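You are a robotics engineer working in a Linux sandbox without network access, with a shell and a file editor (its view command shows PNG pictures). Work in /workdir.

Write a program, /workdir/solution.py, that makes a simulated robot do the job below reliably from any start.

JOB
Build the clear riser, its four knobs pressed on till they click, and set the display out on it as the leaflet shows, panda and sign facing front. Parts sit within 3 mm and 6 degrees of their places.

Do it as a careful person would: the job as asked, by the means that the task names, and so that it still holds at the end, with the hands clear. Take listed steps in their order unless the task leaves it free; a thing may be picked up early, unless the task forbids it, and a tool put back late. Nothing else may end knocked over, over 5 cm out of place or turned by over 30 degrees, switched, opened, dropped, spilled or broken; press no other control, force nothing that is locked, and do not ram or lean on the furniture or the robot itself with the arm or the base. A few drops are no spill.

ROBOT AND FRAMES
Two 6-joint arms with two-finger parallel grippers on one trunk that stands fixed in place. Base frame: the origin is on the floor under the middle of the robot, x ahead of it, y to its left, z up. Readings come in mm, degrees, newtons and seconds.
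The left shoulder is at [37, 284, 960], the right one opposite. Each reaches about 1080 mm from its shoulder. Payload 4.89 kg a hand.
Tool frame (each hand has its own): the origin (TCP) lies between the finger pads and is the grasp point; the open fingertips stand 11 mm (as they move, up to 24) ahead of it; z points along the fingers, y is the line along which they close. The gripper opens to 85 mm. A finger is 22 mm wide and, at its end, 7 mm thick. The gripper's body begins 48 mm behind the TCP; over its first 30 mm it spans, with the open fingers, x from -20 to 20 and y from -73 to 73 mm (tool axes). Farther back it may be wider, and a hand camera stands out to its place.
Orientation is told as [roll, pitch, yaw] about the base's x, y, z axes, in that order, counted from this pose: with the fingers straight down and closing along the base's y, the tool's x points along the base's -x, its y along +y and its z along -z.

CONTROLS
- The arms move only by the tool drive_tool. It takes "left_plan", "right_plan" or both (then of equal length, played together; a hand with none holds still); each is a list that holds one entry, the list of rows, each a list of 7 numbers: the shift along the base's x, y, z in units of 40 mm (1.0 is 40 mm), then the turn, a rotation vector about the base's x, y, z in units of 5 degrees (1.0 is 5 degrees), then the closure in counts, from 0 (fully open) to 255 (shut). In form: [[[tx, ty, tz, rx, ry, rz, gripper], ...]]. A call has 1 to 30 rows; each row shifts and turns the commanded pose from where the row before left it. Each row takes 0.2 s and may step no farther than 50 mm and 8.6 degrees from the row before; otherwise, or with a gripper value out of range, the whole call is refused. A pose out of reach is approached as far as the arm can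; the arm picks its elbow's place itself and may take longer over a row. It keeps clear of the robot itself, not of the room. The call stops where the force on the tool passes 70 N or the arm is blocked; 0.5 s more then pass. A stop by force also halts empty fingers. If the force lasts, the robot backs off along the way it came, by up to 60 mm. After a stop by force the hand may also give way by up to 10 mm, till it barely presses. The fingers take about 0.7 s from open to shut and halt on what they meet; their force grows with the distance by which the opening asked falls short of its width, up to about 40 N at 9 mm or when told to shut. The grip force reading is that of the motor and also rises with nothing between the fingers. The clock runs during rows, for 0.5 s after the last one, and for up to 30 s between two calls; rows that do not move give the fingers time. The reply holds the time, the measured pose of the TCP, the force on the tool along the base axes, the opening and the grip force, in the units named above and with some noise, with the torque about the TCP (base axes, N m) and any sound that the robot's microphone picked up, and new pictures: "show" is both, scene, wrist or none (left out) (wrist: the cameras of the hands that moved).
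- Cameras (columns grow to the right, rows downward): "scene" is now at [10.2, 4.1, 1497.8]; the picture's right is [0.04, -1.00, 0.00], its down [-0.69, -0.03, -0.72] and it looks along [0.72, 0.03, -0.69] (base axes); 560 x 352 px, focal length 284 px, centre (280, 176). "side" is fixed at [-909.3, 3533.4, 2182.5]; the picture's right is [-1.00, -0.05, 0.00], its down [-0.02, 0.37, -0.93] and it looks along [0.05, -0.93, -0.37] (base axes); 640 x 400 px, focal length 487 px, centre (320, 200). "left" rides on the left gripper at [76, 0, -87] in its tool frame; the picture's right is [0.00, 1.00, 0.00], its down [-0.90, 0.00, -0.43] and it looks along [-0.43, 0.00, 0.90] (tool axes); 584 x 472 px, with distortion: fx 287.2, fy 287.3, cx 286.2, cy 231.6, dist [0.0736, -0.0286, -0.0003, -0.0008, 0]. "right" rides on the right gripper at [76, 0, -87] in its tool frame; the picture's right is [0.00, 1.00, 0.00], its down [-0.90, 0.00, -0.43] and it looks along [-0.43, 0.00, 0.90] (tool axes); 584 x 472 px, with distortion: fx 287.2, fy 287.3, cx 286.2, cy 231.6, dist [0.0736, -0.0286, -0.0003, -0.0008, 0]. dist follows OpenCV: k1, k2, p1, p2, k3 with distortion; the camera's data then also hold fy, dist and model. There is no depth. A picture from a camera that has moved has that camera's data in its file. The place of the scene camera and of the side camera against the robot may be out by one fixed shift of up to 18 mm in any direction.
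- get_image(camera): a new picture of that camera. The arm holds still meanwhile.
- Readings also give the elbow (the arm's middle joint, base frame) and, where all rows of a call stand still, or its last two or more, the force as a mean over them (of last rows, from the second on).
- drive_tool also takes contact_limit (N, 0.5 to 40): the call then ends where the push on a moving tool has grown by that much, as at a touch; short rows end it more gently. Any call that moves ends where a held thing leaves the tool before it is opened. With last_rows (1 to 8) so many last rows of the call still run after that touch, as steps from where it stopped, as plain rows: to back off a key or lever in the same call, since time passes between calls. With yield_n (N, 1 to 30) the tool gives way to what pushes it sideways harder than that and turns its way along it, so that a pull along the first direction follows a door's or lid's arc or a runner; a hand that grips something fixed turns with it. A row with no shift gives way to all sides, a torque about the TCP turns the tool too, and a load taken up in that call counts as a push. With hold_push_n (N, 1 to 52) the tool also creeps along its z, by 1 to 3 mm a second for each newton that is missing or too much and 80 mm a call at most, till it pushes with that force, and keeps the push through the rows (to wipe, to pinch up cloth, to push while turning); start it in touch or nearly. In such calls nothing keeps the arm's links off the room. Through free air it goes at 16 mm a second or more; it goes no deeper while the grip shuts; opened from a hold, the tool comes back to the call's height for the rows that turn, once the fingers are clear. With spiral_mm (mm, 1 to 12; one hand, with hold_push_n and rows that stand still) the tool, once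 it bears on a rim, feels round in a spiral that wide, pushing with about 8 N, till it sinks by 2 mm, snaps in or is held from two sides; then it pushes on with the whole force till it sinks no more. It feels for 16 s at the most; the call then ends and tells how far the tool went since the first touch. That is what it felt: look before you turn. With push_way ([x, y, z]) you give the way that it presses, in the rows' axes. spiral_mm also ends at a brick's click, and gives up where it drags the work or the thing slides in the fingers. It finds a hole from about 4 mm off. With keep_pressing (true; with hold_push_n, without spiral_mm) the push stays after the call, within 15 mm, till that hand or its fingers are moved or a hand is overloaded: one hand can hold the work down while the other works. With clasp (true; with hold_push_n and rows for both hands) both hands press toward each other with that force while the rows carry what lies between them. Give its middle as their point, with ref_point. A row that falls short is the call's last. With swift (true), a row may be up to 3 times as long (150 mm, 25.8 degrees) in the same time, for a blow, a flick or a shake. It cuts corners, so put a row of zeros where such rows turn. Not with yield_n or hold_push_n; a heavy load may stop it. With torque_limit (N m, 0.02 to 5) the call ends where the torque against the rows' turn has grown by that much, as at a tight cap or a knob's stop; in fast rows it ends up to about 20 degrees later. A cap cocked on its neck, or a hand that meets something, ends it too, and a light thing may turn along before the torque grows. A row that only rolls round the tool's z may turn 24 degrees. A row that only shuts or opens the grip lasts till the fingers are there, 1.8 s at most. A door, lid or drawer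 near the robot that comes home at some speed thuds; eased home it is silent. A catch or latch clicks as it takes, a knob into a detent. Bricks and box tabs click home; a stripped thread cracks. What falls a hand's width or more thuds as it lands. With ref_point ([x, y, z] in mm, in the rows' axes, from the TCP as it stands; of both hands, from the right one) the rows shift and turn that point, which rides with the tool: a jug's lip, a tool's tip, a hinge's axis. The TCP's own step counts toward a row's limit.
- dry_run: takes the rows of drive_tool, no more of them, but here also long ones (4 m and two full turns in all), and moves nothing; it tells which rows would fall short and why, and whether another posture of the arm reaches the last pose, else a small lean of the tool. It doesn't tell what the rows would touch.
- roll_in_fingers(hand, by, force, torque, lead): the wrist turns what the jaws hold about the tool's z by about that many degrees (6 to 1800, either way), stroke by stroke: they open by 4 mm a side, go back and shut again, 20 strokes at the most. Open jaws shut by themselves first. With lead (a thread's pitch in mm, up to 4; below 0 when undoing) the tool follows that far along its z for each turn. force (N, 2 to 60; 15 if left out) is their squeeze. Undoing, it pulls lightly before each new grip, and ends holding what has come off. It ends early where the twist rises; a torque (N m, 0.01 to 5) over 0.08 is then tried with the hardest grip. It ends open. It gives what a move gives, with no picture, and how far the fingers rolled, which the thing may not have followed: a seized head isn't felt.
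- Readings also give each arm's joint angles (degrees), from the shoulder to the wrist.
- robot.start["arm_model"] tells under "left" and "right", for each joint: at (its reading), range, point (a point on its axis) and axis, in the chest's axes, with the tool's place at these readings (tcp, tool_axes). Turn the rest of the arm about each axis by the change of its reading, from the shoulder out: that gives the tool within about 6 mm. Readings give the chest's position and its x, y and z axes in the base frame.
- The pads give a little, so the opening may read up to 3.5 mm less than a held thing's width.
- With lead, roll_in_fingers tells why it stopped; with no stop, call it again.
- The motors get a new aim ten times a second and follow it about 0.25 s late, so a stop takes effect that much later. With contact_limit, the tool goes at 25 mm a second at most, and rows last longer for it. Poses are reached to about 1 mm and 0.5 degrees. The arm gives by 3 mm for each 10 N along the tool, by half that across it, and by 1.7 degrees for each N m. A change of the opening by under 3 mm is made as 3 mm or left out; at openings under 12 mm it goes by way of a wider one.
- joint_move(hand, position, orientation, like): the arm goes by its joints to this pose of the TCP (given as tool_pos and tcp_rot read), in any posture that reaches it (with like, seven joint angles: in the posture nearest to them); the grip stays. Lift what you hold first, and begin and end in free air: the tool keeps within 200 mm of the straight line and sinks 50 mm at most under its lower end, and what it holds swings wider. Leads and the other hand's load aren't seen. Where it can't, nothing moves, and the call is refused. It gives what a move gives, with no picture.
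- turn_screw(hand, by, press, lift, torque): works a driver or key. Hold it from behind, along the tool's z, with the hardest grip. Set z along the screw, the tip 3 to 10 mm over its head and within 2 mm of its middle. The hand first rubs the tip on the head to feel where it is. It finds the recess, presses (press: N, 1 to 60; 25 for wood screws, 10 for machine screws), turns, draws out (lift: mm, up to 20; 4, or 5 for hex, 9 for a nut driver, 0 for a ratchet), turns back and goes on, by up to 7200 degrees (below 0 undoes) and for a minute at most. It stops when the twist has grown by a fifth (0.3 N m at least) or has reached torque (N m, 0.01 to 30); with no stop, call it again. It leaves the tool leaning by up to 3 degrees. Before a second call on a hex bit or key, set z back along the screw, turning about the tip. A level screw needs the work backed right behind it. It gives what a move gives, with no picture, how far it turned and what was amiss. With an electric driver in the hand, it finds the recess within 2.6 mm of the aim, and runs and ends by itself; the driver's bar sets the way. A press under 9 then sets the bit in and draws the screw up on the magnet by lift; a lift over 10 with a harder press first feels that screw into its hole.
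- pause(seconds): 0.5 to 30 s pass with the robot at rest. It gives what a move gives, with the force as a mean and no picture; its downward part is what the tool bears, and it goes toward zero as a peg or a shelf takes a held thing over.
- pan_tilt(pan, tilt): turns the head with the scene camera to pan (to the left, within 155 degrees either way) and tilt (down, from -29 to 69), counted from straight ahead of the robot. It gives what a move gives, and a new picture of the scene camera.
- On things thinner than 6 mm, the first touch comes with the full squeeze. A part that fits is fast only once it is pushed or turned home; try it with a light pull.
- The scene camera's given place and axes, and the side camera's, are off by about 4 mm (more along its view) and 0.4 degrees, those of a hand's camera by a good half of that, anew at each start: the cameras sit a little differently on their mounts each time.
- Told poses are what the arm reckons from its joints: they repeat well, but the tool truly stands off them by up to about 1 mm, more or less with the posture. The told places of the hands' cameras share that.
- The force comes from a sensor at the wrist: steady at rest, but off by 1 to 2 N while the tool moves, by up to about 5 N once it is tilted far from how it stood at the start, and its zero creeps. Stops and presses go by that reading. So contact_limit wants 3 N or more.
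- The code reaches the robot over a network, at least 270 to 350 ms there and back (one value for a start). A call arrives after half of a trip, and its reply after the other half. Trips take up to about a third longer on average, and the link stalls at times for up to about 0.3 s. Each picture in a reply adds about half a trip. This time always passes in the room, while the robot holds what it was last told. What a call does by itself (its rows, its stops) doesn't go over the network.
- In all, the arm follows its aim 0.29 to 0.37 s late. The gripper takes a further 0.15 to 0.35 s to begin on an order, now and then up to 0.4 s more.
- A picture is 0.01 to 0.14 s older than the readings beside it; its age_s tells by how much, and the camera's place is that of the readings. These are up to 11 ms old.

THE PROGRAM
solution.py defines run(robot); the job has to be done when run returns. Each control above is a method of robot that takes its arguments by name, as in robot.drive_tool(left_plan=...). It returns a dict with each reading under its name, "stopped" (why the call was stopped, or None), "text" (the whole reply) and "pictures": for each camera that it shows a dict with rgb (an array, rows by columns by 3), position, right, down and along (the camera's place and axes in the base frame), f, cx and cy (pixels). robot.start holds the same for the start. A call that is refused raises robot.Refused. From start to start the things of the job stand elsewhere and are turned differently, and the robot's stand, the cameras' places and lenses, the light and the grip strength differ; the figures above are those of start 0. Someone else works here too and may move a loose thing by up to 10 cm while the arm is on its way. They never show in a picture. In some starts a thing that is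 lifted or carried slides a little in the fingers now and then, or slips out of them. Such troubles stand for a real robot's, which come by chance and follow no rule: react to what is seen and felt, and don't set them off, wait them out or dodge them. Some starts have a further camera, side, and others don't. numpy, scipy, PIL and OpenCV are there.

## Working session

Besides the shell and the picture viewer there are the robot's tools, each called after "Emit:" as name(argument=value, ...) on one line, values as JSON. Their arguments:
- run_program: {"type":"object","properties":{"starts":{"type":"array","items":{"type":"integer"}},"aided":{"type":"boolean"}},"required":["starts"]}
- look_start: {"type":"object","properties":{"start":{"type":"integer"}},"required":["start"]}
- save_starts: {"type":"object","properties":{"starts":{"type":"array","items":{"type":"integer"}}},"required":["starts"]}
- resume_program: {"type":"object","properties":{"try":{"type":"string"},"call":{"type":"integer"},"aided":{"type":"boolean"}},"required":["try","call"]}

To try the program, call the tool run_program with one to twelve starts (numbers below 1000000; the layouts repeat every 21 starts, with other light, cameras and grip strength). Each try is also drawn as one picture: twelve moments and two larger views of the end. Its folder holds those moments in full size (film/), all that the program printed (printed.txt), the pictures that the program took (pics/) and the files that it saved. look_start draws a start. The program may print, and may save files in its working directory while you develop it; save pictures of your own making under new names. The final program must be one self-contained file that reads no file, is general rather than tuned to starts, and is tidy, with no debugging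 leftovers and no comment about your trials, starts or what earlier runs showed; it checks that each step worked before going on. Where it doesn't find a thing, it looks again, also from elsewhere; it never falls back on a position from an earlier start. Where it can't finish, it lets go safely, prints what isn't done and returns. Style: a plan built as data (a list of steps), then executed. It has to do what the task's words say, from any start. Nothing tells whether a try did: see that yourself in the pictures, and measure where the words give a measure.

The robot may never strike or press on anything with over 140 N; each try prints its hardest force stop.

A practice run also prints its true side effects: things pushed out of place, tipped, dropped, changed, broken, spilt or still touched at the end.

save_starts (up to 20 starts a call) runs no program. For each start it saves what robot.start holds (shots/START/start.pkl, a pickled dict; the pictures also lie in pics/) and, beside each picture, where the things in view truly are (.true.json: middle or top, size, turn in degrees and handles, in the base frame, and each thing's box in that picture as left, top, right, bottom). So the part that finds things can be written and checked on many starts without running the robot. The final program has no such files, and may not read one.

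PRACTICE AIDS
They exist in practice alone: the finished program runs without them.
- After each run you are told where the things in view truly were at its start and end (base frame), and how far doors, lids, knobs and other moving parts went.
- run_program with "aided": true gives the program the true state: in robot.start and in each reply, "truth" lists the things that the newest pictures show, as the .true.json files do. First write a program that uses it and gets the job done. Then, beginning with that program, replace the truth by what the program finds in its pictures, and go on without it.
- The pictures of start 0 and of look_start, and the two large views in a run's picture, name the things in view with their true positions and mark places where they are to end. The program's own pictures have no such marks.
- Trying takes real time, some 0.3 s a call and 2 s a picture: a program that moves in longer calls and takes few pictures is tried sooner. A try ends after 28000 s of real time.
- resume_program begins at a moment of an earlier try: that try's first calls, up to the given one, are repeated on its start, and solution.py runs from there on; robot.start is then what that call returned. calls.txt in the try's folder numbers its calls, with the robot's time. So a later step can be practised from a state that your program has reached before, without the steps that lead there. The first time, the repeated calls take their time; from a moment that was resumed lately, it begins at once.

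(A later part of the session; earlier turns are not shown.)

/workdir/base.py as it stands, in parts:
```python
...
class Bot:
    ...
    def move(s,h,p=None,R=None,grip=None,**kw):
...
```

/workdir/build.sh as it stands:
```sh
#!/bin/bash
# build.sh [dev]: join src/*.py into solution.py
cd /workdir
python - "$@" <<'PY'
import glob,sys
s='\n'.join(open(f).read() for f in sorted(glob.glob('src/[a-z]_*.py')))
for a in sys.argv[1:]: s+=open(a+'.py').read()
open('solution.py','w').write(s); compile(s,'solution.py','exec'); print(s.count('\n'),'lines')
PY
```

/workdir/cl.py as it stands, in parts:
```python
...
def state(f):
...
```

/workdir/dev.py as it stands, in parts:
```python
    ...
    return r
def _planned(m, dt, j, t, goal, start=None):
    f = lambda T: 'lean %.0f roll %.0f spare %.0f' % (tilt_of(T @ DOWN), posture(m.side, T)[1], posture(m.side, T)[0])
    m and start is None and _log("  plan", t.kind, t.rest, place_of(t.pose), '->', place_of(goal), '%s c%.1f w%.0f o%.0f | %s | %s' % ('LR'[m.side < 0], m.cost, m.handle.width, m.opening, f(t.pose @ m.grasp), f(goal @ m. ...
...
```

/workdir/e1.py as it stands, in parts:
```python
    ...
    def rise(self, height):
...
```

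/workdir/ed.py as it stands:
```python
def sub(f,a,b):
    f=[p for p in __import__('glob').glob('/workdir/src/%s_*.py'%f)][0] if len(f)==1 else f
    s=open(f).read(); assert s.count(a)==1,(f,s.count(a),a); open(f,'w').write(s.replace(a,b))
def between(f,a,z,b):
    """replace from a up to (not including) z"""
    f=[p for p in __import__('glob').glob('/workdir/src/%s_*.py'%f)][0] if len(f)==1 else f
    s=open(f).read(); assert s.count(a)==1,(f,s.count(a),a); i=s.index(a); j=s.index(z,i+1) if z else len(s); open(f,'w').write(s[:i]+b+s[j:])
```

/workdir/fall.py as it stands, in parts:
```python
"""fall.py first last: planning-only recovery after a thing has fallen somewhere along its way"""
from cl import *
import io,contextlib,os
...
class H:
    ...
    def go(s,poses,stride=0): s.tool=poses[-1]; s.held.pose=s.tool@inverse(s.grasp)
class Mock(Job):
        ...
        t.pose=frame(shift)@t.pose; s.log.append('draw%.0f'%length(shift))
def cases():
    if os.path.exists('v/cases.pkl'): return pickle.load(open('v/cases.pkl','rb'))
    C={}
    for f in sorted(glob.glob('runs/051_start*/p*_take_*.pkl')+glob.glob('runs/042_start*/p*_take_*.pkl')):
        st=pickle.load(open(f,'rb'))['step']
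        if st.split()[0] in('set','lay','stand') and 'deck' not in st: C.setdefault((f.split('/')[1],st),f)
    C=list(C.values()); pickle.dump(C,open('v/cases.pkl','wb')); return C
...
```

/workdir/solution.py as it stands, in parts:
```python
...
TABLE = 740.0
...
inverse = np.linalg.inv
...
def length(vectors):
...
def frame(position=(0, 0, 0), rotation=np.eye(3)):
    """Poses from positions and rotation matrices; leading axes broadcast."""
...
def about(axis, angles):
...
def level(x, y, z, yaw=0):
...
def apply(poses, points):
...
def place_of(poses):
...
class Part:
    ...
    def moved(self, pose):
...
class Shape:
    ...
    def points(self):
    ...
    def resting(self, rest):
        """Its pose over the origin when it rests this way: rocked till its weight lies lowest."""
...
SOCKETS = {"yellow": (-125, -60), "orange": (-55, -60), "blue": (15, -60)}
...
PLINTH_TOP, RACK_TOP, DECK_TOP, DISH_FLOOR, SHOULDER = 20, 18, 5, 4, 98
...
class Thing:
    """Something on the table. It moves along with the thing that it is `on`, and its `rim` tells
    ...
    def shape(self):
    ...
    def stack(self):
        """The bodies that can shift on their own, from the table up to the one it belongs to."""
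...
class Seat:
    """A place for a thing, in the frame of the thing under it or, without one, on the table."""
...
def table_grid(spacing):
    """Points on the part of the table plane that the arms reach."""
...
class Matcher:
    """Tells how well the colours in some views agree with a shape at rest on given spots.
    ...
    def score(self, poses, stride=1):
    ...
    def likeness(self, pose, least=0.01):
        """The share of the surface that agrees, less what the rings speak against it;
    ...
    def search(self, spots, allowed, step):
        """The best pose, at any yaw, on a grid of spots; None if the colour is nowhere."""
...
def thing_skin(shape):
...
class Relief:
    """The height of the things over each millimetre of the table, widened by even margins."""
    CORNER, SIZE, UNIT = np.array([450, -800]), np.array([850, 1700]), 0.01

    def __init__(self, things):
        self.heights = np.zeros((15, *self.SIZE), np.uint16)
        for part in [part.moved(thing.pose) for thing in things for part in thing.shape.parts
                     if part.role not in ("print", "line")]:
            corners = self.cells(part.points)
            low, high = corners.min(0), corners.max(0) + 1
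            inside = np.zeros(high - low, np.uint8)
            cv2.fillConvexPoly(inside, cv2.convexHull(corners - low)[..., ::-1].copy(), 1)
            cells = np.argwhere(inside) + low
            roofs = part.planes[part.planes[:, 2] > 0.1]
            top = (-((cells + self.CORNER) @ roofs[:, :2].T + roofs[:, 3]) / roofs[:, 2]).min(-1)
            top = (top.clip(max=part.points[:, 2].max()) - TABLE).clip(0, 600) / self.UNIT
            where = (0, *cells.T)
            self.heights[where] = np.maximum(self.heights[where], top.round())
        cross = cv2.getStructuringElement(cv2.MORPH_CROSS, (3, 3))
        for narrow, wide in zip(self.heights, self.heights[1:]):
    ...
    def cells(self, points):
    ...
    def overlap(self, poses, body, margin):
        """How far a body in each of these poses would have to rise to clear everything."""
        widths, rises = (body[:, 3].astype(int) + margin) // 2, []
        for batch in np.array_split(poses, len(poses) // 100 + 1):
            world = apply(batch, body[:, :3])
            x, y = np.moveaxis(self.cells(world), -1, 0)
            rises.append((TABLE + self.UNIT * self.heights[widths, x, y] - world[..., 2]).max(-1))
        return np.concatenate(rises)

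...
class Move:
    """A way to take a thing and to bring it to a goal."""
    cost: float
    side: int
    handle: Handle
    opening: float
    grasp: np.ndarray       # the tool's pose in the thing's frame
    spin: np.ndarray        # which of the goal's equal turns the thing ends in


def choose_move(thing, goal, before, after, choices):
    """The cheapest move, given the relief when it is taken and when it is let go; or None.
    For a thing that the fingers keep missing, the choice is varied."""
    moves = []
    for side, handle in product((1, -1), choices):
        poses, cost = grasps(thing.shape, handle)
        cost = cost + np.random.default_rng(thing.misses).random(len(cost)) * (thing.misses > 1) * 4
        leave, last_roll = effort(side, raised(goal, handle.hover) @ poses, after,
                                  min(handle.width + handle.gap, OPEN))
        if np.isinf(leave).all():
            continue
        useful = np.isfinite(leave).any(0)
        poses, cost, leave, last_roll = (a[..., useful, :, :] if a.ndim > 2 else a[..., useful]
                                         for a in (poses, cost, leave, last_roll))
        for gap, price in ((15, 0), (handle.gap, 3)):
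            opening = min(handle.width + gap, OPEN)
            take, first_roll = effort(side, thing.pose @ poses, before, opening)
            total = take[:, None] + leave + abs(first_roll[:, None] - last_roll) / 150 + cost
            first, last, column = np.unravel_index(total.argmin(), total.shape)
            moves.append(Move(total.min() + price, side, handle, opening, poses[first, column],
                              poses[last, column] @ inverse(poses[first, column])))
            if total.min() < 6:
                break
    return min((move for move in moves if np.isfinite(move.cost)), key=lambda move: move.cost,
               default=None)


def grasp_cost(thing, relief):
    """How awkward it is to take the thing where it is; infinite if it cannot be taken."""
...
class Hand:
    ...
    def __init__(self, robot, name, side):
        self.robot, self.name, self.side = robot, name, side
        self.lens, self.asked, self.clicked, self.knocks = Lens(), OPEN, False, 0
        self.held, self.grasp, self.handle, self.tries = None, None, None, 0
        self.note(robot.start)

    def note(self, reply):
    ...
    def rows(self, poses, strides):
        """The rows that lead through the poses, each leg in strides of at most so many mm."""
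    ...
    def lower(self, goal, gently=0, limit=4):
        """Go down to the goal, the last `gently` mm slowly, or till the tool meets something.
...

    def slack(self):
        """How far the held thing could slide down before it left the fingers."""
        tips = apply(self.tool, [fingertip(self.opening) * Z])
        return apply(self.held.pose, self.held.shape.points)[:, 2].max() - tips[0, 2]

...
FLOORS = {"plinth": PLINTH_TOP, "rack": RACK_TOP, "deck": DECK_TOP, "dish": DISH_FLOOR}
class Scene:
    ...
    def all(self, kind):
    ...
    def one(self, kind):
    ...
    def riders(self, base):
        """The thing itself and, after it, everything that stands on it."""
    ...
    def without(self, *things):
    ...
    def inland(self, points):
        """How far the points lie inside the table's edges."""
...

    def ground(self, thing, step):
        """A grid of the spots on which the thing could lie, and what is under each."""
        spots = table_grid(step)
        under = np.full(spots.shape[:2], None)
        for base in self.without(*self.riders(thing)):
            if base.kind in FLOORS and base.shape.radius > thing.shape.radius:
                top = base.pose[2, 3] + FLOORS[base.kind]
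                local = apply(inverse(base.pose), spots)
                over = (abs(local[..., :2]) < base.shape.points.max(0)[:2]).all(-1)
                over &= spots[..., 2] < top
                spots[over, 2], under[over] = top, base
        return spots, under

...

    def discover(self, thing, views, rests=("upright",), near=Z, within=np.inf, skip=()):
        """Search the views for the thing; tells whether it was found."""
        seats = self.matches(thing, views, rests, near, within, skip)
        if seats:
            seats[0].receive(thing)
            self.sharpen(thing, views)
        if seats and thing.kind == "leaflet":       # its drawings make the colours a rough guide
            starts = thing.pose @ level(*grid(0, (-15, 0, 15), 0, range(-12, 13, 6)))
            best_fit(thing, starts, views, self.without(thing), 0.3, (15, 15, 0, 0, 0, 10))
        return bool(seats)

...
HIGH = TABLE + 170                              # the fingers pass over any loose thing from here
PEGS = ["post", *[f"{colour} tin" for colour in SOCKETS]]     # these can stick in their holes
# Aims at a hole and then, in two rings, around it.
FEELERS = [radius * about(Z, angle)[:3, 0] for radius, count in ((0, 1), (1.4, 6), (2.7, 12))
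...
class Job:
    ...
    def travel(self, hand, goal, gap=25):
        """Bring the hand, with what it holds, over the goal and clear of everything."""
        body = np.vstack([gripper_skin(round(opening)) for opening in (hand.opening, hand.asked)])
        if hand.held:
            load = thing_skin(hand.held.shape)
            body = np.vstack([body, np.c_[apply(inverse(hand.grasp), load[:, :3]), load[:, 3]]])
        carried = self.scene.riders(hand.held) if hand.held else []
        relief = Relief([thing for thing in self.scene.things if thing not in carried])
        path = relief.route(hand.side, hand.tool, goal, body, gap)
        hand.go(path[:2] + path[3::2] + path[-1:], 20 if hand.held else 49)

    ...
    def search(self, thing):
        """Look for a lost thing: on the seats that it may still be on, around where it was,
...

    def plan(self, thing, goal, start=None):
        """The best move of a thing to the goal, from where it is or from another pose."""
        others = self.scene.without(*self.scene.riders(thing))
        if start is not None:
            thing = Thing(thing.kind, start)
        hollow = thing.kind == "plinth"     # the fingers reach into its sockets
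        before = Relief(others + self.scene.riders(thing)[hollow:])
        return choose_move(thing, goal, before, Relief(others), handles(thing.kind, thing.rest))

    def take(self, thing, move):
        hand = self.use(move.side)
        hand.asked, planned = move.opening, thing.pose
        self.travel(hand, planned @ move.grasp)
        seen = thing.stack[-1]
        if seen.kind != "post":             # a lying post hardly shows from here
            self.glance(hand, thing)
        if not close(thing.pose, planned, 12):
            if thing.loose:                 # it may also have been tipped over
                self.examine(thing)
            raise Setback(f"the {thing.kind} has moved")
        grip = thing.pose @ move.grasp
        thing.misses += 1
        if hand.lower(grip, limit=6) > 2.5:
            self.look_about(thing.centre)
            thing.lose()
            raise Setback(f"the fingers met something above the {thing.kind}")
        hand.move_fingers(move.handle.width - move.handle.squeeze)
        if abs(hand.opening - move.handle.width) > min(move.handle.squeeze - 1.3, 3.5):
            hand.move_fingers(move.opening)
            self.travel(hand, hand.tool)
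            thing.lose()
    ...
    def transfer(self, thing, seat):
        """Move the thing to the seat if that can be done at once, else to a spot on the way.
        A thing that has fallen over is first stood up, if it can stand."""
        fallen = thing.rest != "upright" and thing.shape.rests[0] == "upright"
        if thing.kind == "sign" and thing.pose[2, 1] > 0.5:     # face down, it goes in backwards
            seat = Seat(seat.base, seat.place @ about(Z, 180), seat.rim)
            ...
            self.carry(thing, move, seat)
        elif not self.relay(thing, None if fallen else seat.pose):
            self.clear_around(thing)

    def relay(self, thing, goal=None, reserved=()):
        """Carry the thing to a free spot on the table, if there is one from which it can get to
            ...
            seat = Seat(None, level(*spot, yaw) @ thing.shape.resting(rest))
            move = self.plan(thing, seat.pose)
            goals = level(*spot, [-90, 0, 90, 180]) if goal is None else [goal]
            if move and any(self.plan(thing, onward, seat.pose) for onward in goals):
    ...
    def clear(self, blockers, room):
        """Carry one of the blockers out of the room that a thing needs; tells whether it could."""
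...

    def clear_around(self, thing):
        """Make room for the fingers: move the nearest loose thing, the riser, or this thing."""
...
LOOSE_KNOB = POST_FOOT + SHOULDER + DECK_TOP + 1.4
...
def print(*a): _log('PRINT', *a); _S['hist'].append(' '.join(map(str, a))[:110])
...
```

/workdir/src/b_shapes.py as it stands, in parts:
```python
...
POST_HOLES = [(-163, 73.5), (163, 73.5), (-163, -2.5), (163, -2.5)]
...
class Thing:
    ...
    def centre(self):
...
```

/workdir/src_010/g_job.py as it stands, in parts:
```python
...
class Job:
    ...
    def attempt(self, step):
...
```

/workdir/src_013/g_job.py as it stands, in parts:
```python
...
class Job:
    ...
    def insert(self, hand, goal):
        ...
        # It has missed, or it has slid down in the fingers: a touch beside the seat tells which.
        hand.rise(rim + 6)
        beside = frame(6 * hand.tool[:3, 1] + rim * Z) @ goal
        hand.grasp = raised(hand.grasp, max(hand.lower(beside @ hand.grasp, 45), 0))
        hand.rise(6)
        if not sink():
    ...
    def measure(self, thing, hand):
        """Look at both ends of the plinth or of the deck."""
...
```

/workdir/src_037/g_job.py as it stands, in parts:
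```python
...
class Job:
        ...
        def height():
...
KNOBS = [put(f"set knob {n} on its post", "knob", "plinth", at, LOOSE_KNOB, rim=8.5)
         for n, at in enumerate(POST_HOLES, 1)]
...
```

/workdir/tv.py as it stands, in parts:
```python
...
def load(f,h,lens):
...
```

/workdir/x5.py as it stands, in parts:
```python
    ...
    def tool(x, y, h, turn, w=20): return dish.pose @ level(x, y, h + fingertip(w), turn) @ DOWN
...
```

```bash
cd /workdir && sed -n 1,100p src/a_geometry.py; awk '/^class Matcher/,/^def [a-z]/' src/c_vision.py; grep -n "def table_grid" -A6 src/c_vision.py; cat cl.py; grep -n "def state" -A22 *.py | head -40
```

```text
"""Build the clear riser and set the cocoa display out on it as the leaflet shows.

The hand cameras find every part and are calibrated on the deck's printed outlines. The plinth
is drawn to where both arms reach it. Each step of PLAN then looks at its part, chooses a grasp
that is free at both ends, carries the part low, seats it by touch and looks at the result.
Lengths are in mm, angles in degrees, forces in newtons; poses are 4x4 matrices in the base frame.
"""
from contextlib import suppress
from dataclasses import dataclass, field
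from functools import cache, cached_property
from itertools import compress, islice, product

import cv2
import numpy as np
from scipy.ndimage import map_coordinates
from scipy.optimize import least_squares
from scipy.sparse.csgraph import dijkstra
from scipy.spatial import ConvexHull
from scipy.spatial.transform import Rotation

TABLE = 740.0
X, Y, Z = np.eye(3)
inverse = np.linalg.inv


class Setback(Exception):
    """An attempt went wrong in a way that another look and another try may mend."""


class Failure(Exception):
    """The job cannot go on."""


# ------------------------------------------------------------------------------------ geometry

def length(vectors):
    return np.linalg.norm(vectors, axis=-1)


def frame(position=(0, 0, 0), rotation=np.eye(3)):
    """Poses from positions and rotation matrices; leading axes broadcast."""
    position, rotation = np.asarray(position, float), np.asarray(rotation, float)
    poses = np.zeros(np.broadcast_shapes(position.shape[:-1], rotation.shape[:-2]) + (4, 4))
    poses[..., :3, :3], poses[..., :3, 3], poses[..., 3, 3] = rotation, position, 1
    return poses


def turned(vectors):
    """Poses that only turn, by these rotation vectors."""
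    vectors = np.asarray(vectors, float)
    matrices = Rotation.from_rotvec(vectors.reshape(-1, 3), degrees=True).as_matrix()
    return frame(rotation=matrices.reshape(vectors.shape[:-1] + (3, 3)))


def about(axis, angles):
    return turned(np.multiply.outer(angles, axis))


def level(x, y, z, yaw=0):
    return frame(np.stack(np.broadcast_arrays(x, y, z), -1)) @ about(Z, yaw)


def raised(poses, height):
    return frame(np.multiply.outer(height, Z)) @ poses


def nudged(pose, change, pivot=(0, 0, 0)):
    """The pose shifted by change[:3] and turned by change[3:] about a pivot, in its own axes."""
    return pose @ frame(np.add(pivot, change[:3])) @ turned(change[3:]) @ frame(np.negative(pivot))


def apply(poses, points):
    return np.asarray(points) @ poses[..., :3, :3].swapaxes(-1, -2) + poses[..., None, :3, 3]


def place_of(poses):
    return poses[..., :3, 3]


def yaw_of(poses):
    return np.degrees(np.arctan2(poses[..., 1, 0], poses[..., 0, 0]))


def tilt_of(poses):
    return np.degrees(np.arccos(np.clip(poses[..., 2, 2], -1, 1)))


def angle_between(first, second):
    trace = (first[..., :3, :3] * second[..., :3, :3]).sum((-1, -2))
    return np.degrees(np.arccos(np.clip((trace - 1) / 2, -1, 1)))


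def close(first, second, limit):
    """Whether two poses differ by less than so many mm and as many degrees."""
    return max(length(place_of(first) - place_of(second)), angle_between(first, second)) < limit


def wrap(angles):
    return (angles + 180) % 360 - 180

class Matcher:
    """Tells how well the colours in some views agree with a shape at rest on given spots.

    The surface has to show its colours, and the rings around it other ones."""

    def __init__(self, thing, views, others, rest):
        self.shape, self.views = thing.shape, views
        self.rest, *self.samples, self.weights = template(thing.shape, rest)
        self.images = [np.where(view.hidden(others, thing), HIDDEN,
                                view.colours | VEILED * view.veiled(others)) for view in views]

    @staticmethod
    def blind(spots):
        """The bits of the pixels that tell nothing about a thing on each of these spots."""
        return np.where(spots[..., 2, 3:] < TABLE + SHOULDER, HIDDEN | VEILED, HIDDEN)

    def tally(self, poses, stride=1):
        """Summed over the views: how much is in sight and how much of that disagrees,
        each for the surface and for the rings."""
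        points, bits, surface = (column[::stride] for column in self.samples)
        world = apply(poses, points).astype(np.float32)
        middle = apply(poses, [points.mean(0)])[..., 0, :]
        groups = np.c_[surface, ~surface] / len(points)
        sight, wrong = np.zeros((2,) + poses.shape[:-2] + (2,))
        for view, image in zip(self.views, self.images):
            way = np.einsum("...i,...ij->...j", view.eye - middle, poses[..., :3, :3])
            found = view.lookup(image, view.project(world))
            weight = self.weights[:, ::stride][(way @ SKY.T).argmax(-1)]
            weight *= found & self.blind(poses) == 0
            sight += weight @ groups
            wrong += (weight * ((found & bits > 0) != surface)) @ groups
        return sight, wrong

    def score(self, poses, stride=1):
        sight, wrong = self.tally(poses, stride)
        return 0.6 * sight[..., 0] - wrong[..., 0] - wrong[..., 1]

    def likeness(self, pose, least=0.01):
        """The share of the surface that agrees, less what the rings speak against it;
        0 if too little is in sight."""
        sight, wrong = self.tally(pose)
        return 1 - (wrong[0] + wrong[1]) / sight[0] if sight[0] > least else 0

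    def coverage(self, spot):
        """How well the shape's silhouettes and the patches of its colour coincide, from 0 to 1."""
        main, counts = self.shape.parts[0], np.zeros(3)
        for view, image in zip(self.views, self.images):
            drawn = np.zeros(image.shape, np.uint8)
            view.cover(drawn, spot @ self.rest, main)
            patch = cv2.dilate(np.uint8(image & bits_of(main) > 0), square(3))
            window = (cv2.dilate(drawn, square(15)) > 0) & (image & self.blind(spot) == 0)
            counts += np.bincount((drawn + patch)[window], minlength=3)
        return counts[2] / max(counts[1:].sum(), 1)

    def climb(self, pose, step, turn):
        """The best pose nearby on the same level."""
        while step > 0.4:
            dx, dy, yaw = grid([0, -step, step], [0, -step, step], np.unique([0, -turn, turn]))
            poses = np.vstack([pose[None], pose @ level(dx, dy, 0, yaw)])
            best = self.score(poses).round(9).argmax()
            pose = poses[best]
            if best == 0:
                step, turn = step / 2, turn / 2
        return pose

    def search(self, spots, allowed, step):
        """The best pose, at any yaw, on a grid of spots; None if the colour is nowhere."""
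        main = self.shape.parts[0]
        height = apply(self.rest, main.points)[:, 2].mean()
        hits = sum(view.lookup(image, view.project(spots + height * Z)) & bits_of(main) > 0
                   for view, image in zip(self.views, self.images))
        hits = cv2.GaussianBlur(hits * allowed * 1.0, (0, 0), self.shape.radius / step / 2.5)
        likely = allowed & (hits > 0.15 * hits.max())
        spots = spots[likely][np.argsort(-hits[likely])[:2000]]
        if len(spots) == 0:
            return None
        repeat = self.shape.repeat if abs(self.rest[2, 2]) > 0.99 else 360
        turn = min(np.degrees(step / self.shape.radius) * 1.5, 20) if repeat > 15 else 0
        poses = frame(spots)[:, None] @ about(Z, np.arange(0, repeat, turn or repeat))
        poses = poses.reshape(-1, 4, 4)
        for stride, keep in ((13, 4000), (3, 300), (1, 4)):
            scores = np.concatenate([self.score(poses[i:i + 5000], stride)
                                     for i in range(0, len(poses), 5000)])
            poses = poses[np.argsort(-scores)[:keep]]
        return max((self.climb(pose, step / 2, turn / 2) for pose in poses), key=self.score)


def contour(view, things):
140:def table_grid(spacing):
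141-    """Points on the part of the table plane that the arms reach."""
142-    x, y = np.meshgrid(np.arange(520, 1160, spacing), np.arange(-700, 780, spacing), indexing="ij")
143-    return np.stack([x, y, np.full(x.shape, TABLE)], -1)
144-
145-
146-def balance(views):
"""views from a clean run's pics, with the state of a logged run of the same start"""
from tv import *
import json
CAM=frame((76,0,-87),np.array([[0,1,0],[-.903,0,-.4295],[-.4295,0,.903]]).T)
def cview(run,n,lenses,opening=85.3):
    f=glob.glob('runs/%s/pics/%03d_*.png'%(run,n))[0]; p=json.load(open(f[:-3]+'json')); p['rgb']=cv2.imread(f)[...,::-1].copy()
    v=View(p,lenses[f.split('_')[-1][0]],None,opening); v.tool=v.told@inverse(CAM); v.n=n; return v
def state(f):
    d=pickle.load(open(glob.glob(f)[0],'rb')); sc=Scene(); sc.sides=d['sides']
    sc.things=[Thing(k,p) for k,p,*_ in d['things']]
    for t,(k,p,on,rest,lost,(rim,meas,seats)) in zip(sc.things,d['things']):
        if on is not None: t.attach(sc.things[on])
        t.rim,t.measured,t.lost=rim,meas,lost
    return sc,{h:Lens(*v) for h,v in d['lenses'].items()},d
cl.py:8:def state(f):
cl.py-9-    d=pickle.load(open(glob.glob(f)[0],'rb')); sc=Scene(); sc.sides=d['sides']
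cl.py-10-    sc.things=[Thing(k,p) for k,p,*_ in d['things']]
cl.py-11-    for t,(k,p,on,rest,lost,(rim,meas,seats)) in zip(sc.things,d['things']):
cl.py-12-        if on is not None: t.attach(sc.things[on])
cl.py-13-        t.rim,t.measured,t.lost=rim,meas,lost
cl.py-14-    return sc,{h:Lens(*v) for h,v in d['lenses'].items()},d
```

```bash
cd /workdir && python - <<'EOF'
from ed import *
# relief seen aslant
sub('d','''    """The height of the things over each millimetre of the table, widened by even margins."""
    CORNER, SIZE, UNIT = np.array([450, -800]), np.array([850, 1700]), 0.01

    def __init__(self, things):
        self.heights = np.zeros((15, *self.SIZE), np.uint16)
        for part in [part.moved(thing.pose) for thing in things for part in thing.shape.parts
                     if part.role not in ("print", "line")]:
''','''    """The height of the things over each millimetre of the table, widened by even margins.
    Seen along an `up` that slants, it leaves room under what overhangs."""
    CORNER, SIZE, UNIT = np.array([450, -800]), np.array([850, 1700]), 0.01

    def __init__(self, things, up=Z):
        slope = Z - up / up[2]
        self.shear = frame(-TABLE * slope, np.eye(3) + np.outer(slope, Z))
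        self.heights = np.zeros((15, *self.SIZE), np.uint16)
        for part in [part.moved(self.shear @ thing.pose) for thing in things
                     for part in thing.shape.parts if part.role not in ("print", "line")]:
''')
sub('d','''            world = apply(batch, body[:, :3])''','''            world = apply(self.shear @ batch, body[:, :3])''')
sub('d','''    spin: np.ndarray        # which of the goal's equal turns the thing ends in
''','''    spin: np.ndarray        # which of the goal's equal turns the thing ends in
    up: np.ndarray          # the direction from which the hand comes in
''')
sub('d','''                              poses[last, column] @ inverse(poses[first, column])))''','''                              poses[last, column] @ inverse(poses[first, column]), before.up))''')
sub('d','''        slope = Z - up / up[2]
''','''        self.up, slope = up, Z - up / up[2]
''')
# hand
sub('e','''        self.held, self.grasp, self.handle, self.tries = None, None, None, 0
''','''        self.held, self.grasp, self.handle, self.tries = None, None, None, 0
        self.entry = None           # the pose from which it has reached in under something
''')
sub('e','''    def slack(self):''','''    def reach_in(self, goal):
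        """Go aslant to the goal, or till the tool meets something; returns how far short it is."""
        self.entry = self.tool
        self.play(self.rows([goal], 4), contact_limit=6)
        return length(place_of(self.tool) - place_of(goal))

    def back_out(self):
        if self.entry is not None:
            self.go([self.entry], 8)
        self.entry = None

    def slack(self):''')
# scene
between('f','    def ground(self, thing, step):','    def discover(','''    def grounds(self, thing, step):
        """Grids of the spots on which the thing could lie, each with what is under its spots."""
        spots = table_grid(step)
        under = np.full(spots.shape[:2], None)
        for base in sorted(self.without(*self.riders(thing)), key=lambda base: base.pose[2, 3]):
            if base.kind in FLOORS and base.shape.radius > thing.shape.radius:
                top = base.pose[2, 3] + FLOORS[base.kind]
                local = apply(inverse(base.pose), spots)
                over = (abs(local[..., :2]) < base.shape.points.max(0)[:2]).all(-1)
                over &= spots[..., 2] < top
                if base.kind == "deck" and base.on:
                    beneath = np.ix_(over.any(1), over.any(0))
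                    yield spots[beneath], under[beneath]
                spots[over, 2], under[over] = top, base
        yield spots, under

    def matches(self, thing, views, rests, near, within, skip=()):
        """For each way of resting, the seats that suit the thing's colours best: within a
        distance of a point, but not around the points to skip. The likeliest comes first."""
        step = 5 if thing.kind in ("deck", "post") else min(max(thing.shape.radius / 5, 4), 16)
        matchers = [Matcher(thing, views, self.without(*self.riders(thing)), rest)
                    for rest in rests]
        found = []
        for (spots, under), matcher in product(self.grounds(thing, step), matchers):
            allowed = (self.inland(spots) > 8) & (length(spots[..., :2] - near[:2]) < within)
            for point in skip:
                allowed &= length(spots[..., :2] - point[:2]) > (45 if thing.kind == "post" else 15)
            spot = matcher.search(spots, allowed, step)
            if spot is None or self.inland(place_of(spot)) < 0:
                continue
            base, pose = under.flat[length(spots - place_of(spot)).argmin()], spot @ matcher.rest
            seat = Seat(base, inverse(base.pose) @ pose if base else pose)
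            if matcher.likeness(spot, 0.1) >= 0.42:
                found.append((matcher.score(spot), seat))
        return [seat for _, seat in sorted(found, key=lambda entry: -entry[0])]

''')
# job
sub('g','''        """Bring the hand, with what it holds, over the goal and clear of everything."""
''','''        """Bring the hand, with what it holds, over the goal and clear of everything."""
        hand.back_out()
''')
sub('g','''    def plan(self, thing, goal, start=None):''','''    def plan(self, thing, goal, start=None, up=Z):''')
sub('g','''self.scene.riders(thing)[hollow:])''','''self.scene.riders(thing)[hollow:], up)''')
sub('g','''        self.travel(hand, planned @ move.grasp)
        seen = thing.stack[-1]
        if seen.kind != "post":             # a lying post hardly shows from here
''','''        seen, aslant = thing.stack[-1], move.up[2] < 1
        outside = frame(REACH_IN * aslant * move.up)
        self.travel(hand, outside @ planned @ move.grasp)
        if seen.kind != "post" and not aslant:      # else it hardly shows from here
''')
sub('g','''        if hand.lower(grip, limit=6) > 2.5:''','''        if hand.lower(outside @ grip, limit=6) > 2.5 or aslant and hand.reach_in(grip) > 4:''')
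sub('g','''    def relay(self, thing, goal=None, reserved=()):''','''    def relay(self, thing, goal=None, reserved=(), up=Z):''')
sub('g','''            move = self.plan(thing, seat.pose)
            goals''','''            move = self.plan(thing, seat.pose, up=up)
            goals''')
sub('g','''        elif not self.relay(thing, None if fallen else seat.pose):''','''        elif not (self.relay(thing, None if fallen else seat.pose) or self.fish(thing)):''')
sub('g','''    def clear_around(self, thing):''','''    def fish(self, thing):
        """If the thing has got under the deck, do the next thing toward fetching it out: reach
        in for it aslant, or take out what stands before it. Tells whether anything was done."""
        plinth = self.scene.one("deck").on
        if plinth is None or thing.on is not plinth:
            return False
        costs = [grasp_cost(thing, Relief(self.scene.without(thing), up)) for up in SLANTS]
        if np.isfinite(min(costs)) and self.relay(thing, up=SLANTS[np.argmin(costs)]):
            return True
        gaps = {other: length(other.centre - thing.centre) for other in self.scene.without(thing)
                if other.on is plinth and other.kind in ("sign", *TINS)}
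        near = [other for other in sorted(gaps, key=gaps.get) if gaps[other] < 120]
        return self.clear(near, [Thing("plinth", plinth.pose @ level(0, -150, 0))])

    def clear_around(self, thing):''')
sub('g','''PEGS = ["post", *[f"{colour} tin" for colour in SOCKETS]]     # these can stick in their holes
''','''TINS = [f"{colour} tin" for colour in SOCKETS]
PEGS = ["post", *TINS]                          # these can stick in their holes
# The directions from which a hand may reach in under the deck, and from how far.
SLANTS, REACH_IN = (about(Z, np.arange(60, 301, 15)) @ about(Y, 55))[:, :3, 2], 120
''')
EOF
./build.sh && awk 'length>100' solution.py; cat > under.py <<'EOF'
"""under.py kind rest: which places on the plinth can be fetched from (planning only)"""
import sys; args=sys.argv[1:]
from cl import *
exec(open('fall.py').read().split('def cases')[0].split('from cl import *')[1])
from multiprocessing import Pool
F={}
for f in sorted(glob.glob('runs/055_start175/p*_take_*.pkl')): F.setdefault(pickle.load(open(f,'rb'))['step'],f)
def play(a):
    kind,rest,x,y,yaw=a
    sc,L,d=state(F['set knob 1 on its post' if kind=='knob' else 'lay truffle 1 in the dish']); j=Mock(sc)
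    j.placed={k:sc.things[i] for k,i in d['placed'].items()}
    t=sc.all(kind)[0]; pl=sc.one('plinth'); t.on=pl; t.local=level(x,y,PLINTH_TOP,yaw)@t.shape.resting(rest)
    q=apply(t.pose,thing_skin(t.shape)[:,:3]); R=Relief(sc.without(t,*sc.riders(sc.one('deck')))); c=R.cells(q)
    if (TABLE+R.UNIT*R.heights[0,c[:,0],c[:,1]]>761).any(): return '-'
    try:
        for n in range(12):
            if t.on is not pl or t.rim: return ' '.join(j.log).replace('>table','').replace('draw18','d').replace(' ','+').replace(kind,'ok')
            j.transfer(t,Seat(pl,level(-163,73.5,LOOSE_KNOB),8.5) if kind=='knob' else Seat(sc.one('dish'),level(0,0,DISH_FLOOR)))
    except Failure as e: return 'FAIL'
    return 'LOOP'
xs=[-181,-165,-145,-120,-90,-20,50,110,150,181]; ys=[85,60,35,20,5,-10,-28]
rng=np.random.default_rng(1)
with Pool(int(os.environ.get('J',4))) as p: res=p.map(play,[(args[0],args[1],x,y,rng.uniform(0,360)) for y in ys for x in xs],1)
print('   ',*['%11d'%x for x in xs])
for i,y in enumerate(ys): print('%3d'%y,*['%11s'%r[-11:] for r in res[i*len(xs):][:len(xs)]])
EOF
nproc; time timeout 550 python under.py knob "upside down"
```

```text
2227 lines
2
real	9m10.015s
user	0m0.629s
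sys	0m0.131s
```

```bash
cd /workdir && pkill -f under.py; cat > under2.py <<'EOF'
import sys; args=sys.argv[1:]
from cl import *
F={}
for f in sorted(glob.glob('runs/055_start175/p*_take_*.pkl')): F.setdefault(pickle.load(open(f,'rb'))['step'],f)
kind,rest=args[:2]
sc,L,d=state(F['set knob 1 on its post' if kind=='knob' else 'lay truffle 1 in the dish'])
t=sc.all(kind)[0]; pl=sc.one('plinth'); front=[o for o in sc.things if o.kind in('sign',*TINS)]
az=np.arange(60,301,15); t0=time.time()
xs=[-181,-165,-145,-120,-90,50,150,181]; ys=[85,35,20,5,-10,-28]
rng=np.random.default_rng(1); yaw={(x,y):rng.uniform(0,360) for x in xs for y in ys}; best={}
for tag,skip in (('',[]),('t',front)):
  for a,up in [(0,Z)]+list(zip(az,SLANTS))[::2]:
    R=Relief(sc.without(t,*skip),up)
    for (x,y),w in yaw.items():
        if tag and best.get((x,y),(0,'t'))[1][0]!='t': continue
        if a and ((a<135 and x>-100) or (a>225 and x<100)): continue
        t.on=pl; t.local=level(x,y,PLINTH_TOP,w)@t.shape.resting(rest); c=grasp_cost(t,R)
        if c<best.get((x,y),(np.inf,))[0]: best[x,y]=(c,'%s%d:%.0f'%(tag,a,c))
print('   ',*['%9d'%x for x in xs],'%.0fs'%(time.time()-t0))
for y in ys: print('%3d'%y,*['%9s'%best.get((x,y),(0,'.'))[1] for x in xs])
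EOF
export OMP_NUM_THREADS=1 OPENBLAS_NUM_THREADS=1; (timeout 500 python under2.py knob "upside down" > v/u1.txt 2>&1 &  timeout 500 python under2.py knob "lying 0" > v/u2.txt 2>&1; wait); cat v/u1.txt v/u2.txt
```

```text
         -181      -165      -145      -120       -90        50       150       181 129s
 85      60:5         .         .         .         .         .         .     270:5
 35      60:6     90:14     90:39         .   t180:23   t180:22    270:37     240:7
 20     60:10   t180:15         .   t180:21   t150:14   t180:14   t210:16     210:9
  5      60:8     60:27    120:18   t180:14   t150:11   t150:12    240:15     270:8
-10      90:5    120:13     60:24   t180:10    t150:8    t150:9    300:15     240:5
-28     120:4     60:14    t120:7    t120:5    t150:4    t150:4    t150:7     210:7
         -181      -165      -145      -120       -90        50       150       181 33s
 85     60:15         .         .         .         .         .         .     270:5
 35      60:9         .         .         .   t180:27         .         .     210:3
 20     60:31         .         .         .   t150:21         .         .    210:14
  5      60:8   t180:22         .   t180:14   t150:13   t150:13         .     270:9
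-10     150:4    t180:9         .   t180:10   t150:17         .   t150:27    240:11
-28      90:3    t120:6   t120:17    t120:3    t150:4   t150:13         .     210:6
```

```bash
cd /workdir && python - <<'EOF'
from ed import *
sub('g','''        hand.rise(rim + 6)
        beside = frame(6 * hand.tool[:3, 1] + rim * Z) @ goal
        slid = max(hand.lower(beside @ hand.grasp, 45), 0)
''','''        beside, width = frame(6 * hand.tool[:3, 1] + rim * Z) @ goal, hand.opening
        for _ in range(2):
            hand.rise(rim + 6)
            if hand.opening < width - 5:    # a post has sunk in, leaving them only its thin end
                return
            above, slid = height() - rim, max(hand.lower(beside @ hand.grasp, 45), 0)
            if slid < above - 2:            # else it has slid on and was not lifted clear
                break
''')
EOF
ls runs/055_start175/p*_take_l.pkl | tr '\n' ' '; grep -A3 "STEP set knob" runs/055_start175/log.txt | grep -E "plan|look" | cut -c1-150
cat > x20.py <<'EOF'

def _extra(job, robot):
    job.measure()
    seat = job.scene.one('plinth').pose @ level(*POST_HOLES[0], 100)
    knob = min(job.scene.all('knob'), key=lambda k: length(k.centre - place_of(seat)))
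    knob.lost, knob.seats = True, []
    job.attempt(KNOBS[0]); print('knob 1 done'); return True
EOF
```

```text
runs/055_start175/p025_take_l.pkl runs/055_start175/p029_take_l.pkl runs/055_start175/p048_take_l.pkl runs/055_start175/p051_take_l.pkl runs/055_start175/p054_take_l.pkl runs/055_start175/p059_take_l.pkl runs/055_start175/p079_take_l.pkl runs/055_start175/p082_take_l.pkl runs/055_start175/p085_take_l.pkl runs/055_start175/p098_take_l.pkl runs/055_start175/p102_take_l.pkl runs/055_start175/p105_take_l.pkl runs/055_start175/p108_take_l.pkl runs/055_start175/p111_take_l.pkl 1561.8   plan knob upright [911.8 246.5 740. ] -> [880.2 178.8 851.4] L c1.4 w20 o35 | lean 5 roll -58 spare 71 | lean 5 roll -54 spare 72 0.2s
1566.9   look p102_take_l 
1592.4   plan knob upright [802.9 257.9 740. ] -> [ 877.2 -147.3  851.4] L c10.0 w20 o35 | lean 30 roll -46 spare 266 | lean 30 roll -51 spare 12 0.2s
1596.2   look p105_take_l 
1626.1   plan knob upright [755.8 320.4 740. ] -> [804.3 179.3 851.4] L c0.5 w20 o35 | lean 0 roll -3 spare 225 | lean 0 roll -8 spare 128 0.4s
1631.7   look p108_take_l 
1653.5   plan knob upright [775.4 548.4 740. ] -> [ 801.3 -146.2  851.4] L c1.8 w20 o35 | lean 10 roll -6 spare 244 | lean 10 roll -2 spare 23 0.4s
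1658.7   look p111_take_l 
```

```bash
cd /workdir && cat > x20.py <<'EOF'

def _extra(job, robot):
    job.measure()
    for knob in job.scene.all('knob'):
        if knob.centre[1] < 300: knob.lost, knob.seats = True, []
    job.attempt(KNOBS[0]); job.attempt(KNOBS[1]); print('knobs 1, 2 done'); return True
EOF
python rs.py 055_start175 102 x20
```

```text
2334 lines
resume at call 796 set knob 1 on its post
```

Emit:
resume_program(try="054_start175", call=272, aided=true)

```text
start 175: the program ran to its end; ended at 846 s after 49 calls; force stops 0; side effects: none; picture: runs/057_start175/film.png
truly, at the start (base frame, mm): riser plinth middle [865.0, -21.0, 756.0], turned -91.0 degrees; riser post middle [902.0, 451.0, 801.0], turned -87.0 degrees; riser post middle [904.0, 403.0, 801.0], turned -87.0 degrees; riser post middle [907.0, 355.0, 801.0], turned -87.0 degrees; riser post middle [909.0, 307.0, 801.0], turned -87.0 degrees; clear riser deck middle [678.0, 46.0, 755.0], turned -94.0 degrees; small cocoa tub middle [788.0, -397.0, 784.0], turned -48.0 degrees; small cocoa tub middle [656.0, -419.0, 784.0], turned -171.0 degrees; panda ornament middle [871.0, -351.0, 780.0], turned 104.0 degrees; oblong sweet dish middle [1058.0, -297.0, 750.0], turned 175.0 degrees; foil truffle middle [943.0, -277.0, 750.0], turned -143.0 degrees; foil truffle middle [1013.0, -386.0, 750.0], turned -180.0 degrees; foil truffle middle [912.0, -417.0, 750.0], turned -93.0 degrees; roast sample tin middle [694.0, 343.0, 771.0], turned 82.0 degrees; roast sample tin middle [696.0, 276.0, 771.0], turned -31.0 degrees; roast sample tin middle [807.0, 493.0, 771.0], turned -12.0 degrees
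truly, at the end (base frame, mm): riser plinth middle [806.0, 18.0, 756.0], turned -91.0 degrees; riser post middle [802.0, -145.0, 803.0], turned -121.0 degrees; riser post middle [804.0, 182.0, 804.0], turned -106.0 degrees; riser post middle [878.0, -145.0, 803.0], turned -151.0 degrees; clear riser deck middle [841.0, 19.0, 860.0], turned -91.0 degrees; small cocoa tub middle [788.0, -397.0, 784.0], turned -48.0 degrees; small cocoa tub middle [656.0, -419.0, 784.0], turned -171.0 degrees; panda ornament middle [871.0, -351.0, 780.0], turned 104.0 degrees; oblong sweet dish middle [1058.0, -297.0, 750.0], turned 175.0 degrees; foil truffle middle [1013.0, -386.0, 750.0], turned -180.0 degrees; foil truffle middle [912.0, -417.0, 750.0], turned -93.0 degrees; roast sample tin middle [747.0, 144.0, 777.0], turned 66.0 degrees; roast sample tin middle [748.0, 74.0, 777.0], turned -46.0 degrees; roast sample tin middle [746.0, 3.0, 777.0], turned -57.0 degrees; cocoa sign middle [745.0, -90.0, 790.0], turned -90.0 degrees; riser knob middle [681.0, 280.0, 749.0], turned -64.0 degrees
r, _time.process_time() - t0, *a, **k)
              ~~~~~^^^^^^^^^^^^^^^^^^^^^^^^^^^^^^^^^^^^^^^
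TypeError: _planned() got an unexpected keyword argument 'up'

-1 setbacks; []
```

```bash
cd /workdir && sed -i 's/def _planned(m, dt, j, t, goal, start=None):/def _planned(m, dt, j, t, goal, start=None, up=None):/' dev.py && grep -E "discover|identify|PRINT|plan |STEP" runs/057_start175/log.txt | cut -c1-170 | head -20; python rs.py 055_start175 102 x20
```

```text
 741.3 STEP set knob 1 on its post call 5
 753.3   discover knob True upside down like 0.78 [806.2 199.2 778. ] -180.0 no truth 0.5s
 775.0   identify knob True upside down [806.6 199.3 778. ] -180.0 no truth 2.9s
 794.6   discover knob False upright like 0.09 [911.8 246.5 740. ] 0.0 no truth 0.3s
 818.8   discover knob True upright like 0.46 [679.1 279.8 740. ] 0.0 no truth 0.7s
 842.7   identify knob True upright [680.3 279.9 740. ] 0.0 no truth 1.6s
 842.7 PRINT GRADE knob unseen; knob unseen; knob unseen; knob unseen; BAD tub far y42 t0; BAD tub far y42 t0; BAD panda far y-166 t0; BAD dish far y85 t0; BAD truffle fa
2334 lines
resume at call 796 set knob 1 on its post
```

Emit:
resume_program(try="054_start175", call=272, aided=true)

```text
start 175: the program ran to its end; ended at 1139 s after 141 calls; force stops 0; side effects: none; picture: runs/058_start175/film.png
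truly, at the start (base frame, mm): riser plinth middle [865.0, -21.0, 756.0], turned -91.0 degrees; riser post middle [902.0, 451.0, 801.0], turned -87.0 degrees; riser post middle [904.0, 403.0, 801.0], turned -87.0 degrees; riser post middle [907.0, 355.0, 801.0], turned -87.0 degrees; riser post middle [909.0, 307.0, 801.0], turned -87.0 degrees; clear riser deck middle [678.0, 46.0, 755.0], turned -94.0 degrees; small cocoa tub middle [788.0, -397.0, 784.0], turned -48.0 degrees; small cocoa tub middle [656.0, -419.0, 784.0], turned -171.0 degrees; panda ornament middle [871.0, -351.0, 780.0], turned 104.0 degrees; oblong sweet dish middle [1058.0, -297.0, 750.0], turned 175.0 degrees; foil truffle middle [943.0, -277.0, 750.0], turned -143.0 degrees; foil truffle middle [1013.0, -386.0, 750.0], turned -180.0 degrees; foil truffle middle [912.0, -417.0, 750.0], turned -93.0 degrees; roast sample tin middle [694.0, 343.0, 771.0], turned 82.0 degrees; roast sample tin middle [696.0, 276.0, 771.0], turned -31.0 degrees; roast sample tin middle [807.0, 493.0, 771.0], turned -12.0 degrees
truly, at the end (base frame, mm): riser plinth middle [806.0, 18.0, 756.0], turned -91.0 degrees; riser post middle [802.0, -145.0, 803.0], turned -121.0 degrees; riser post middle [804.0, 182.0, 803.0], turned -106.0 degrees; riser post middle [878.0, -145.0, 803.0], turned -151.0 degrees; riser post middle [881.0, 181.0, 803.0], turned -90.0 degrees; clear riser deck middle [841.0, 19.0, 860.0], turned -91.0 degrees; small cocoa tub middle [788.0, -397.0, 784.0], turned -48.0 degrees; small cocoa tub middle [656.0, -419.0, 784.0], turned -171.0 degrees; panda ornament middle [871.0, -351.0, 780.0], turned 104.0 degrees; oblong sweet dish middle [1058.0, -297.0, 750.0], turned 175.0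 degrees; foil truffle middle [943.0, -277.0, 750.0], turned -143.0 degrees; roast sample tin middle [747.0, 144.0, 777.0], turned 66.0 degrees; roast sample tin middle [748.0, 74.0, 777.0], turned -46.0 degrees; roast sample tin middle [746.0, 3.0, 777.0], turned -57.0 degrees; cocoa sign middle [745.0, -90.0, 790.0], turned -90.0 degrees; riser knob middle [878.0, -145.0, 861.0], turned -96.0 degrees
2 setbacks; ['knobs 1, 2 done']
```

```bash
cd /workdir && awk '$1>840' runs/058_start175/log.txt | grep -E "discover|identify|PRINT|plan |STEP|contact_limit" | cut -c1-200 | head -40; awk '/plan knob upside/,0' runs/058_start175/log.txt | head -10 | cut -c1-170; ls runs/058_start175/*.pkl | sed 's/.*\///; s/.pkl//' | tr '\n' ' '
```

```text
 855.3   #38 l 2 d [-0.6  0.2  0.3] g 150 {'contact_limit': 6} -> [831.5, 316.0, 852.8] F [0.7, -1.2, -2.8] w 34.8 0.1 
 862.1   #39 l 30 d [-25.  -94.9 -68.6] g 150 {'contact_limit': 6} -> [807.6, 219.9, 784.4] F [0.7, -0.9, -2.2] w 34.8 0.1 
 879.8   #44 l 13 d [ -1.    0.2 -32.6] g 207 {'contact_limit': 4} -> [755.1, 265.4, 769.1] F [-0.8, -1.4, -0.6] w 19.2 18.3 stopped in row 13: TOUCH
 903.0   identify knob True lying 0 [747.3 260.2 750. ] -178.7 no truth 2.0s
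 903.0   plan knob lying 0 [747.3 260.2 750. ] -> [740. 260. 740.] L c12.8 w20 o35 | lean 40 roll 4 spare 372 | lean 50 roll 17 spare 38 0.2s
 916.3   #58 l 10 d [ -0.6  -0.2 -42.6] g 150 {'contact_limit': 6} -> [720.5, 259.5, 767.0] F [1.2, -0.7, 0.5] w 35.2 0.1 
 920.6 PRINT set knob 1 on its post: the knob slipped out of the fingers; trying again
 934.8   discover knob True lying 0 like 0.61 [737.7 259.6 750. ] -81.8 no truth 0.4s
 956.5   identify knob True lying 0 [738. 260. 750.] -80.2 no truth 1.7s
 956.5   plan knob lying 0 [738. 260. 750.] -> [740.  268.9 750. ] L c0.8 w18 o33 | lean 0 roll 13 spare 223 | lean 0 roll 2 spare 224 0.3s
 956.5   plan knob lying 0 [738. 260. 750.] -> [731. 260. 750.] L c1.5 w18 o33 | lean 0 roll 13 spare 223 | lean 0 roll 92 spare 231 0.4s
 956.5   plan knob lying 0 [738. 260. 750.] -> [740.  251.1 750. ] L c2.5 w20 o35 | lean 10 roll 99 spare 245 | lean 10 roll -84 spare 218 0.3s
 976.7   #79 l 11 d [  0.7  -0.5 -48.6] g 150 {'contact_limit': 6} -> [739.5, 251.2, 766.5] F [0.4, -0.6, 0.0] w 34.8 0.0 
 981.2 PRINT set knob 1 on its post: the knob slipped out of the fingers; trying again
 997.6   discover knob True lying 0 like 0.63 [741.5 224.7 750. ] -87.7 no truth 0.4s
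1019.2   identify knob True lying 0 [742.1 210.  750. ] 91.9 no truth 1.7s
1019.2   plan knob lying 0 [742.1 210.  750. ] -> [740. 260. 740.] L c14.8 w20 o35 | lean 50 roll 75 spare 253 | lean 40 roll 34 spare 328 0.2s
1031.2   #100 l 10 d [ -0.    0.2 -44.7] g 150 {'contact_limit': 6} -> [742.9, 236.3, 764.2] F [0.7, -0.8, -2.2] w 35.6 0.1 
1043.0   #104 l 11 d [ -0.4  -0.2 -24.4] g 207 {'contact_limit': 4} -> [727.1, 252.7, 766.8] F [1.3, 0.0, 3.4] w 19.6 18.1 
1066.8   identify knob True upright [740.3 260.  740. ] 0.0 no truth 1.8s
1066.8   plan knob upright [740.3 260.  740. ] -> [880.  180.7 851.4] L c0.6 w20 o35 | lean 0 roll -43 spare 229 | lean 0 roll -38 spare 56 0.4s
1081.2   #118 l 9 d [ -0.3   0.7 -40. ] g 151 {'contact_limit': 6} -> [740.0, 261.0, 766.3] F [0.4, -0.3, 0.2] w 35.2 0.1 
1094.9   #123 l 19 d [ -0.1   0.1 -46.2] g 204 {'contact_limit': 4} -> [880.3, 181.2, 878.1] F [0.2, -0.7, 1.1] w 20.0 19.0 stopped in row 19: TOUCH
1098.7 STEP set knob 2 on its post call 126
1098.7   plan knob upright [680.2 279.9 740. ] -> [ 877.4 -144.6  851.4] R c1.4 w20 o35 | lean 10 roll -20 spare 32 | lean 10 roll -21 spare 93 0.4s
1115.7   #131 r 9 d [ -1.    0.  -39.6] g 151 {'contact_limit': 6} -> [680.0, 278.5, 768.0] F [0.0, -0.2, 0.1] w 35.2 0.1 
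1133.7   #137 r 19 d [  0.6  -0.3 -44.7] g 204 {'contact_limit': 4} -> [876.8, -145.8, 879.7] F [0.0, -0.5, 0.5] w 20.0 18.8 stopped in row 19: TOUCH
1137.5 PRINT knobs 1, 2 done
1137.5 PRINT GRADE BAD knob far y0 t0; knob [-0.2, -0.3, 2.0] y0 t0; BAD knob far y0 t0; BAD knob far y0 t0; BAD tub far y42 t0; BAD tub far y42 t0; BAD panda far y-166 t0; BAD dish far y85 t0; BAD tr
 814.9   plan knob upside down [806.5 199.2 778. ] -> [810.  278.9 750. ] L c14.2 w20 o35 | lean 50 roll 41 spare 59 | lean 40 roll -105 spare 177 0.2s
 814.9   plan knob upside down [806.5 199.2 778. ] -> [801. 270. 750.] L c13.1 w20 o35 | lean 55 roll 37 spare 47 | lean 35 roll 1 spare 297 0.2s
 814.9   plan knob upside down [806.5 199.2 778. ] -> [740.  268.9 750. ] L c14.2 w20 o35 | lean 50 roll 41 spare 59 | lean 40 roll -106 spare 249 0.2s
 814.9   plan knob upside down [806.5 199.2 778. ] -> [731. 260. 750.] L c13.0 w20 o35 | lean 50 roll 41 spare 59 | lean 40 roll 2 spare 372 0.2s
 814.9   plan knob upside down [806.5 199.2 778. ] -> [749. 260. 750.] L c18.9 w20 o35 | lean 55 roll -108 spare 179 | lean 38 roll -10 spare 66 0.1s
 851.0   #35 l 30 d [ 19.8 112.1 -36.1] g 150  -> [829.8, 304.3, 852.9] F [0.8, -1.5, -1.9] w 34.8 0.1 
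 852.7   #36 l 4 d [ 2.1 12.   0. ] g 150  -> [831.5, 316.1, 852.6] F [0.9, -1.4, -3.0] w 34.8 0.1 
 854.0   #37 l 2 d [ 0.4 -0.   0. ] g 150  -> [832.5, 315.9, 852.7] F [0.6, -0.9, -3.0] w 34.8 0.1 
 855.3   #38 l 2 d [-0.6  0.2  0.3] g 150 {'contact_limit': 6} -> [831.5, 316.0, 852.8] F [0.7, -1.2, -2.8] w 34.8 0.1 
 862.1   #39 l 30 d [-25.  -94.9 -68.6] g 150 {'contact_limit': 6} -> [807.6, 219.9, 784.4] F [0.7, -0.9, -2.2] w 34.8 0.1 
end endtruth p001_look_at_ends_l p002_look_at_ends_l p003_lookouts_l p004_lookouts_l p005_lookouts_l p006_examine_l p007_examine_l p008_examine_l p009_examine_l p010_lookouts_l p011_lookouts_l p012_lookouts_l p013_examine_l p014_examine_l p015_examine_l p016_examine_l p017_examine_l p018_examine_l p019_examine_l p020_examine_l p021_take_l p022_lookouts_l p023_lookouts_l p024_lookouts_l p025_examine_l p026_examine_l p027_examine_l p028_examine_l p029_take_l p030_lookouts_l p031_lookouts_l p032_lookouts_l p033_examine_l p034_examine_l p035_examine_l p036_examine_l p037_take_l p038_examine_l p039_examine_l p040_examine_l p041_examine_l p042_take_l p043_set_down_l p044_check_l p045_take_r p046_set_down_r p047_check_r 
```

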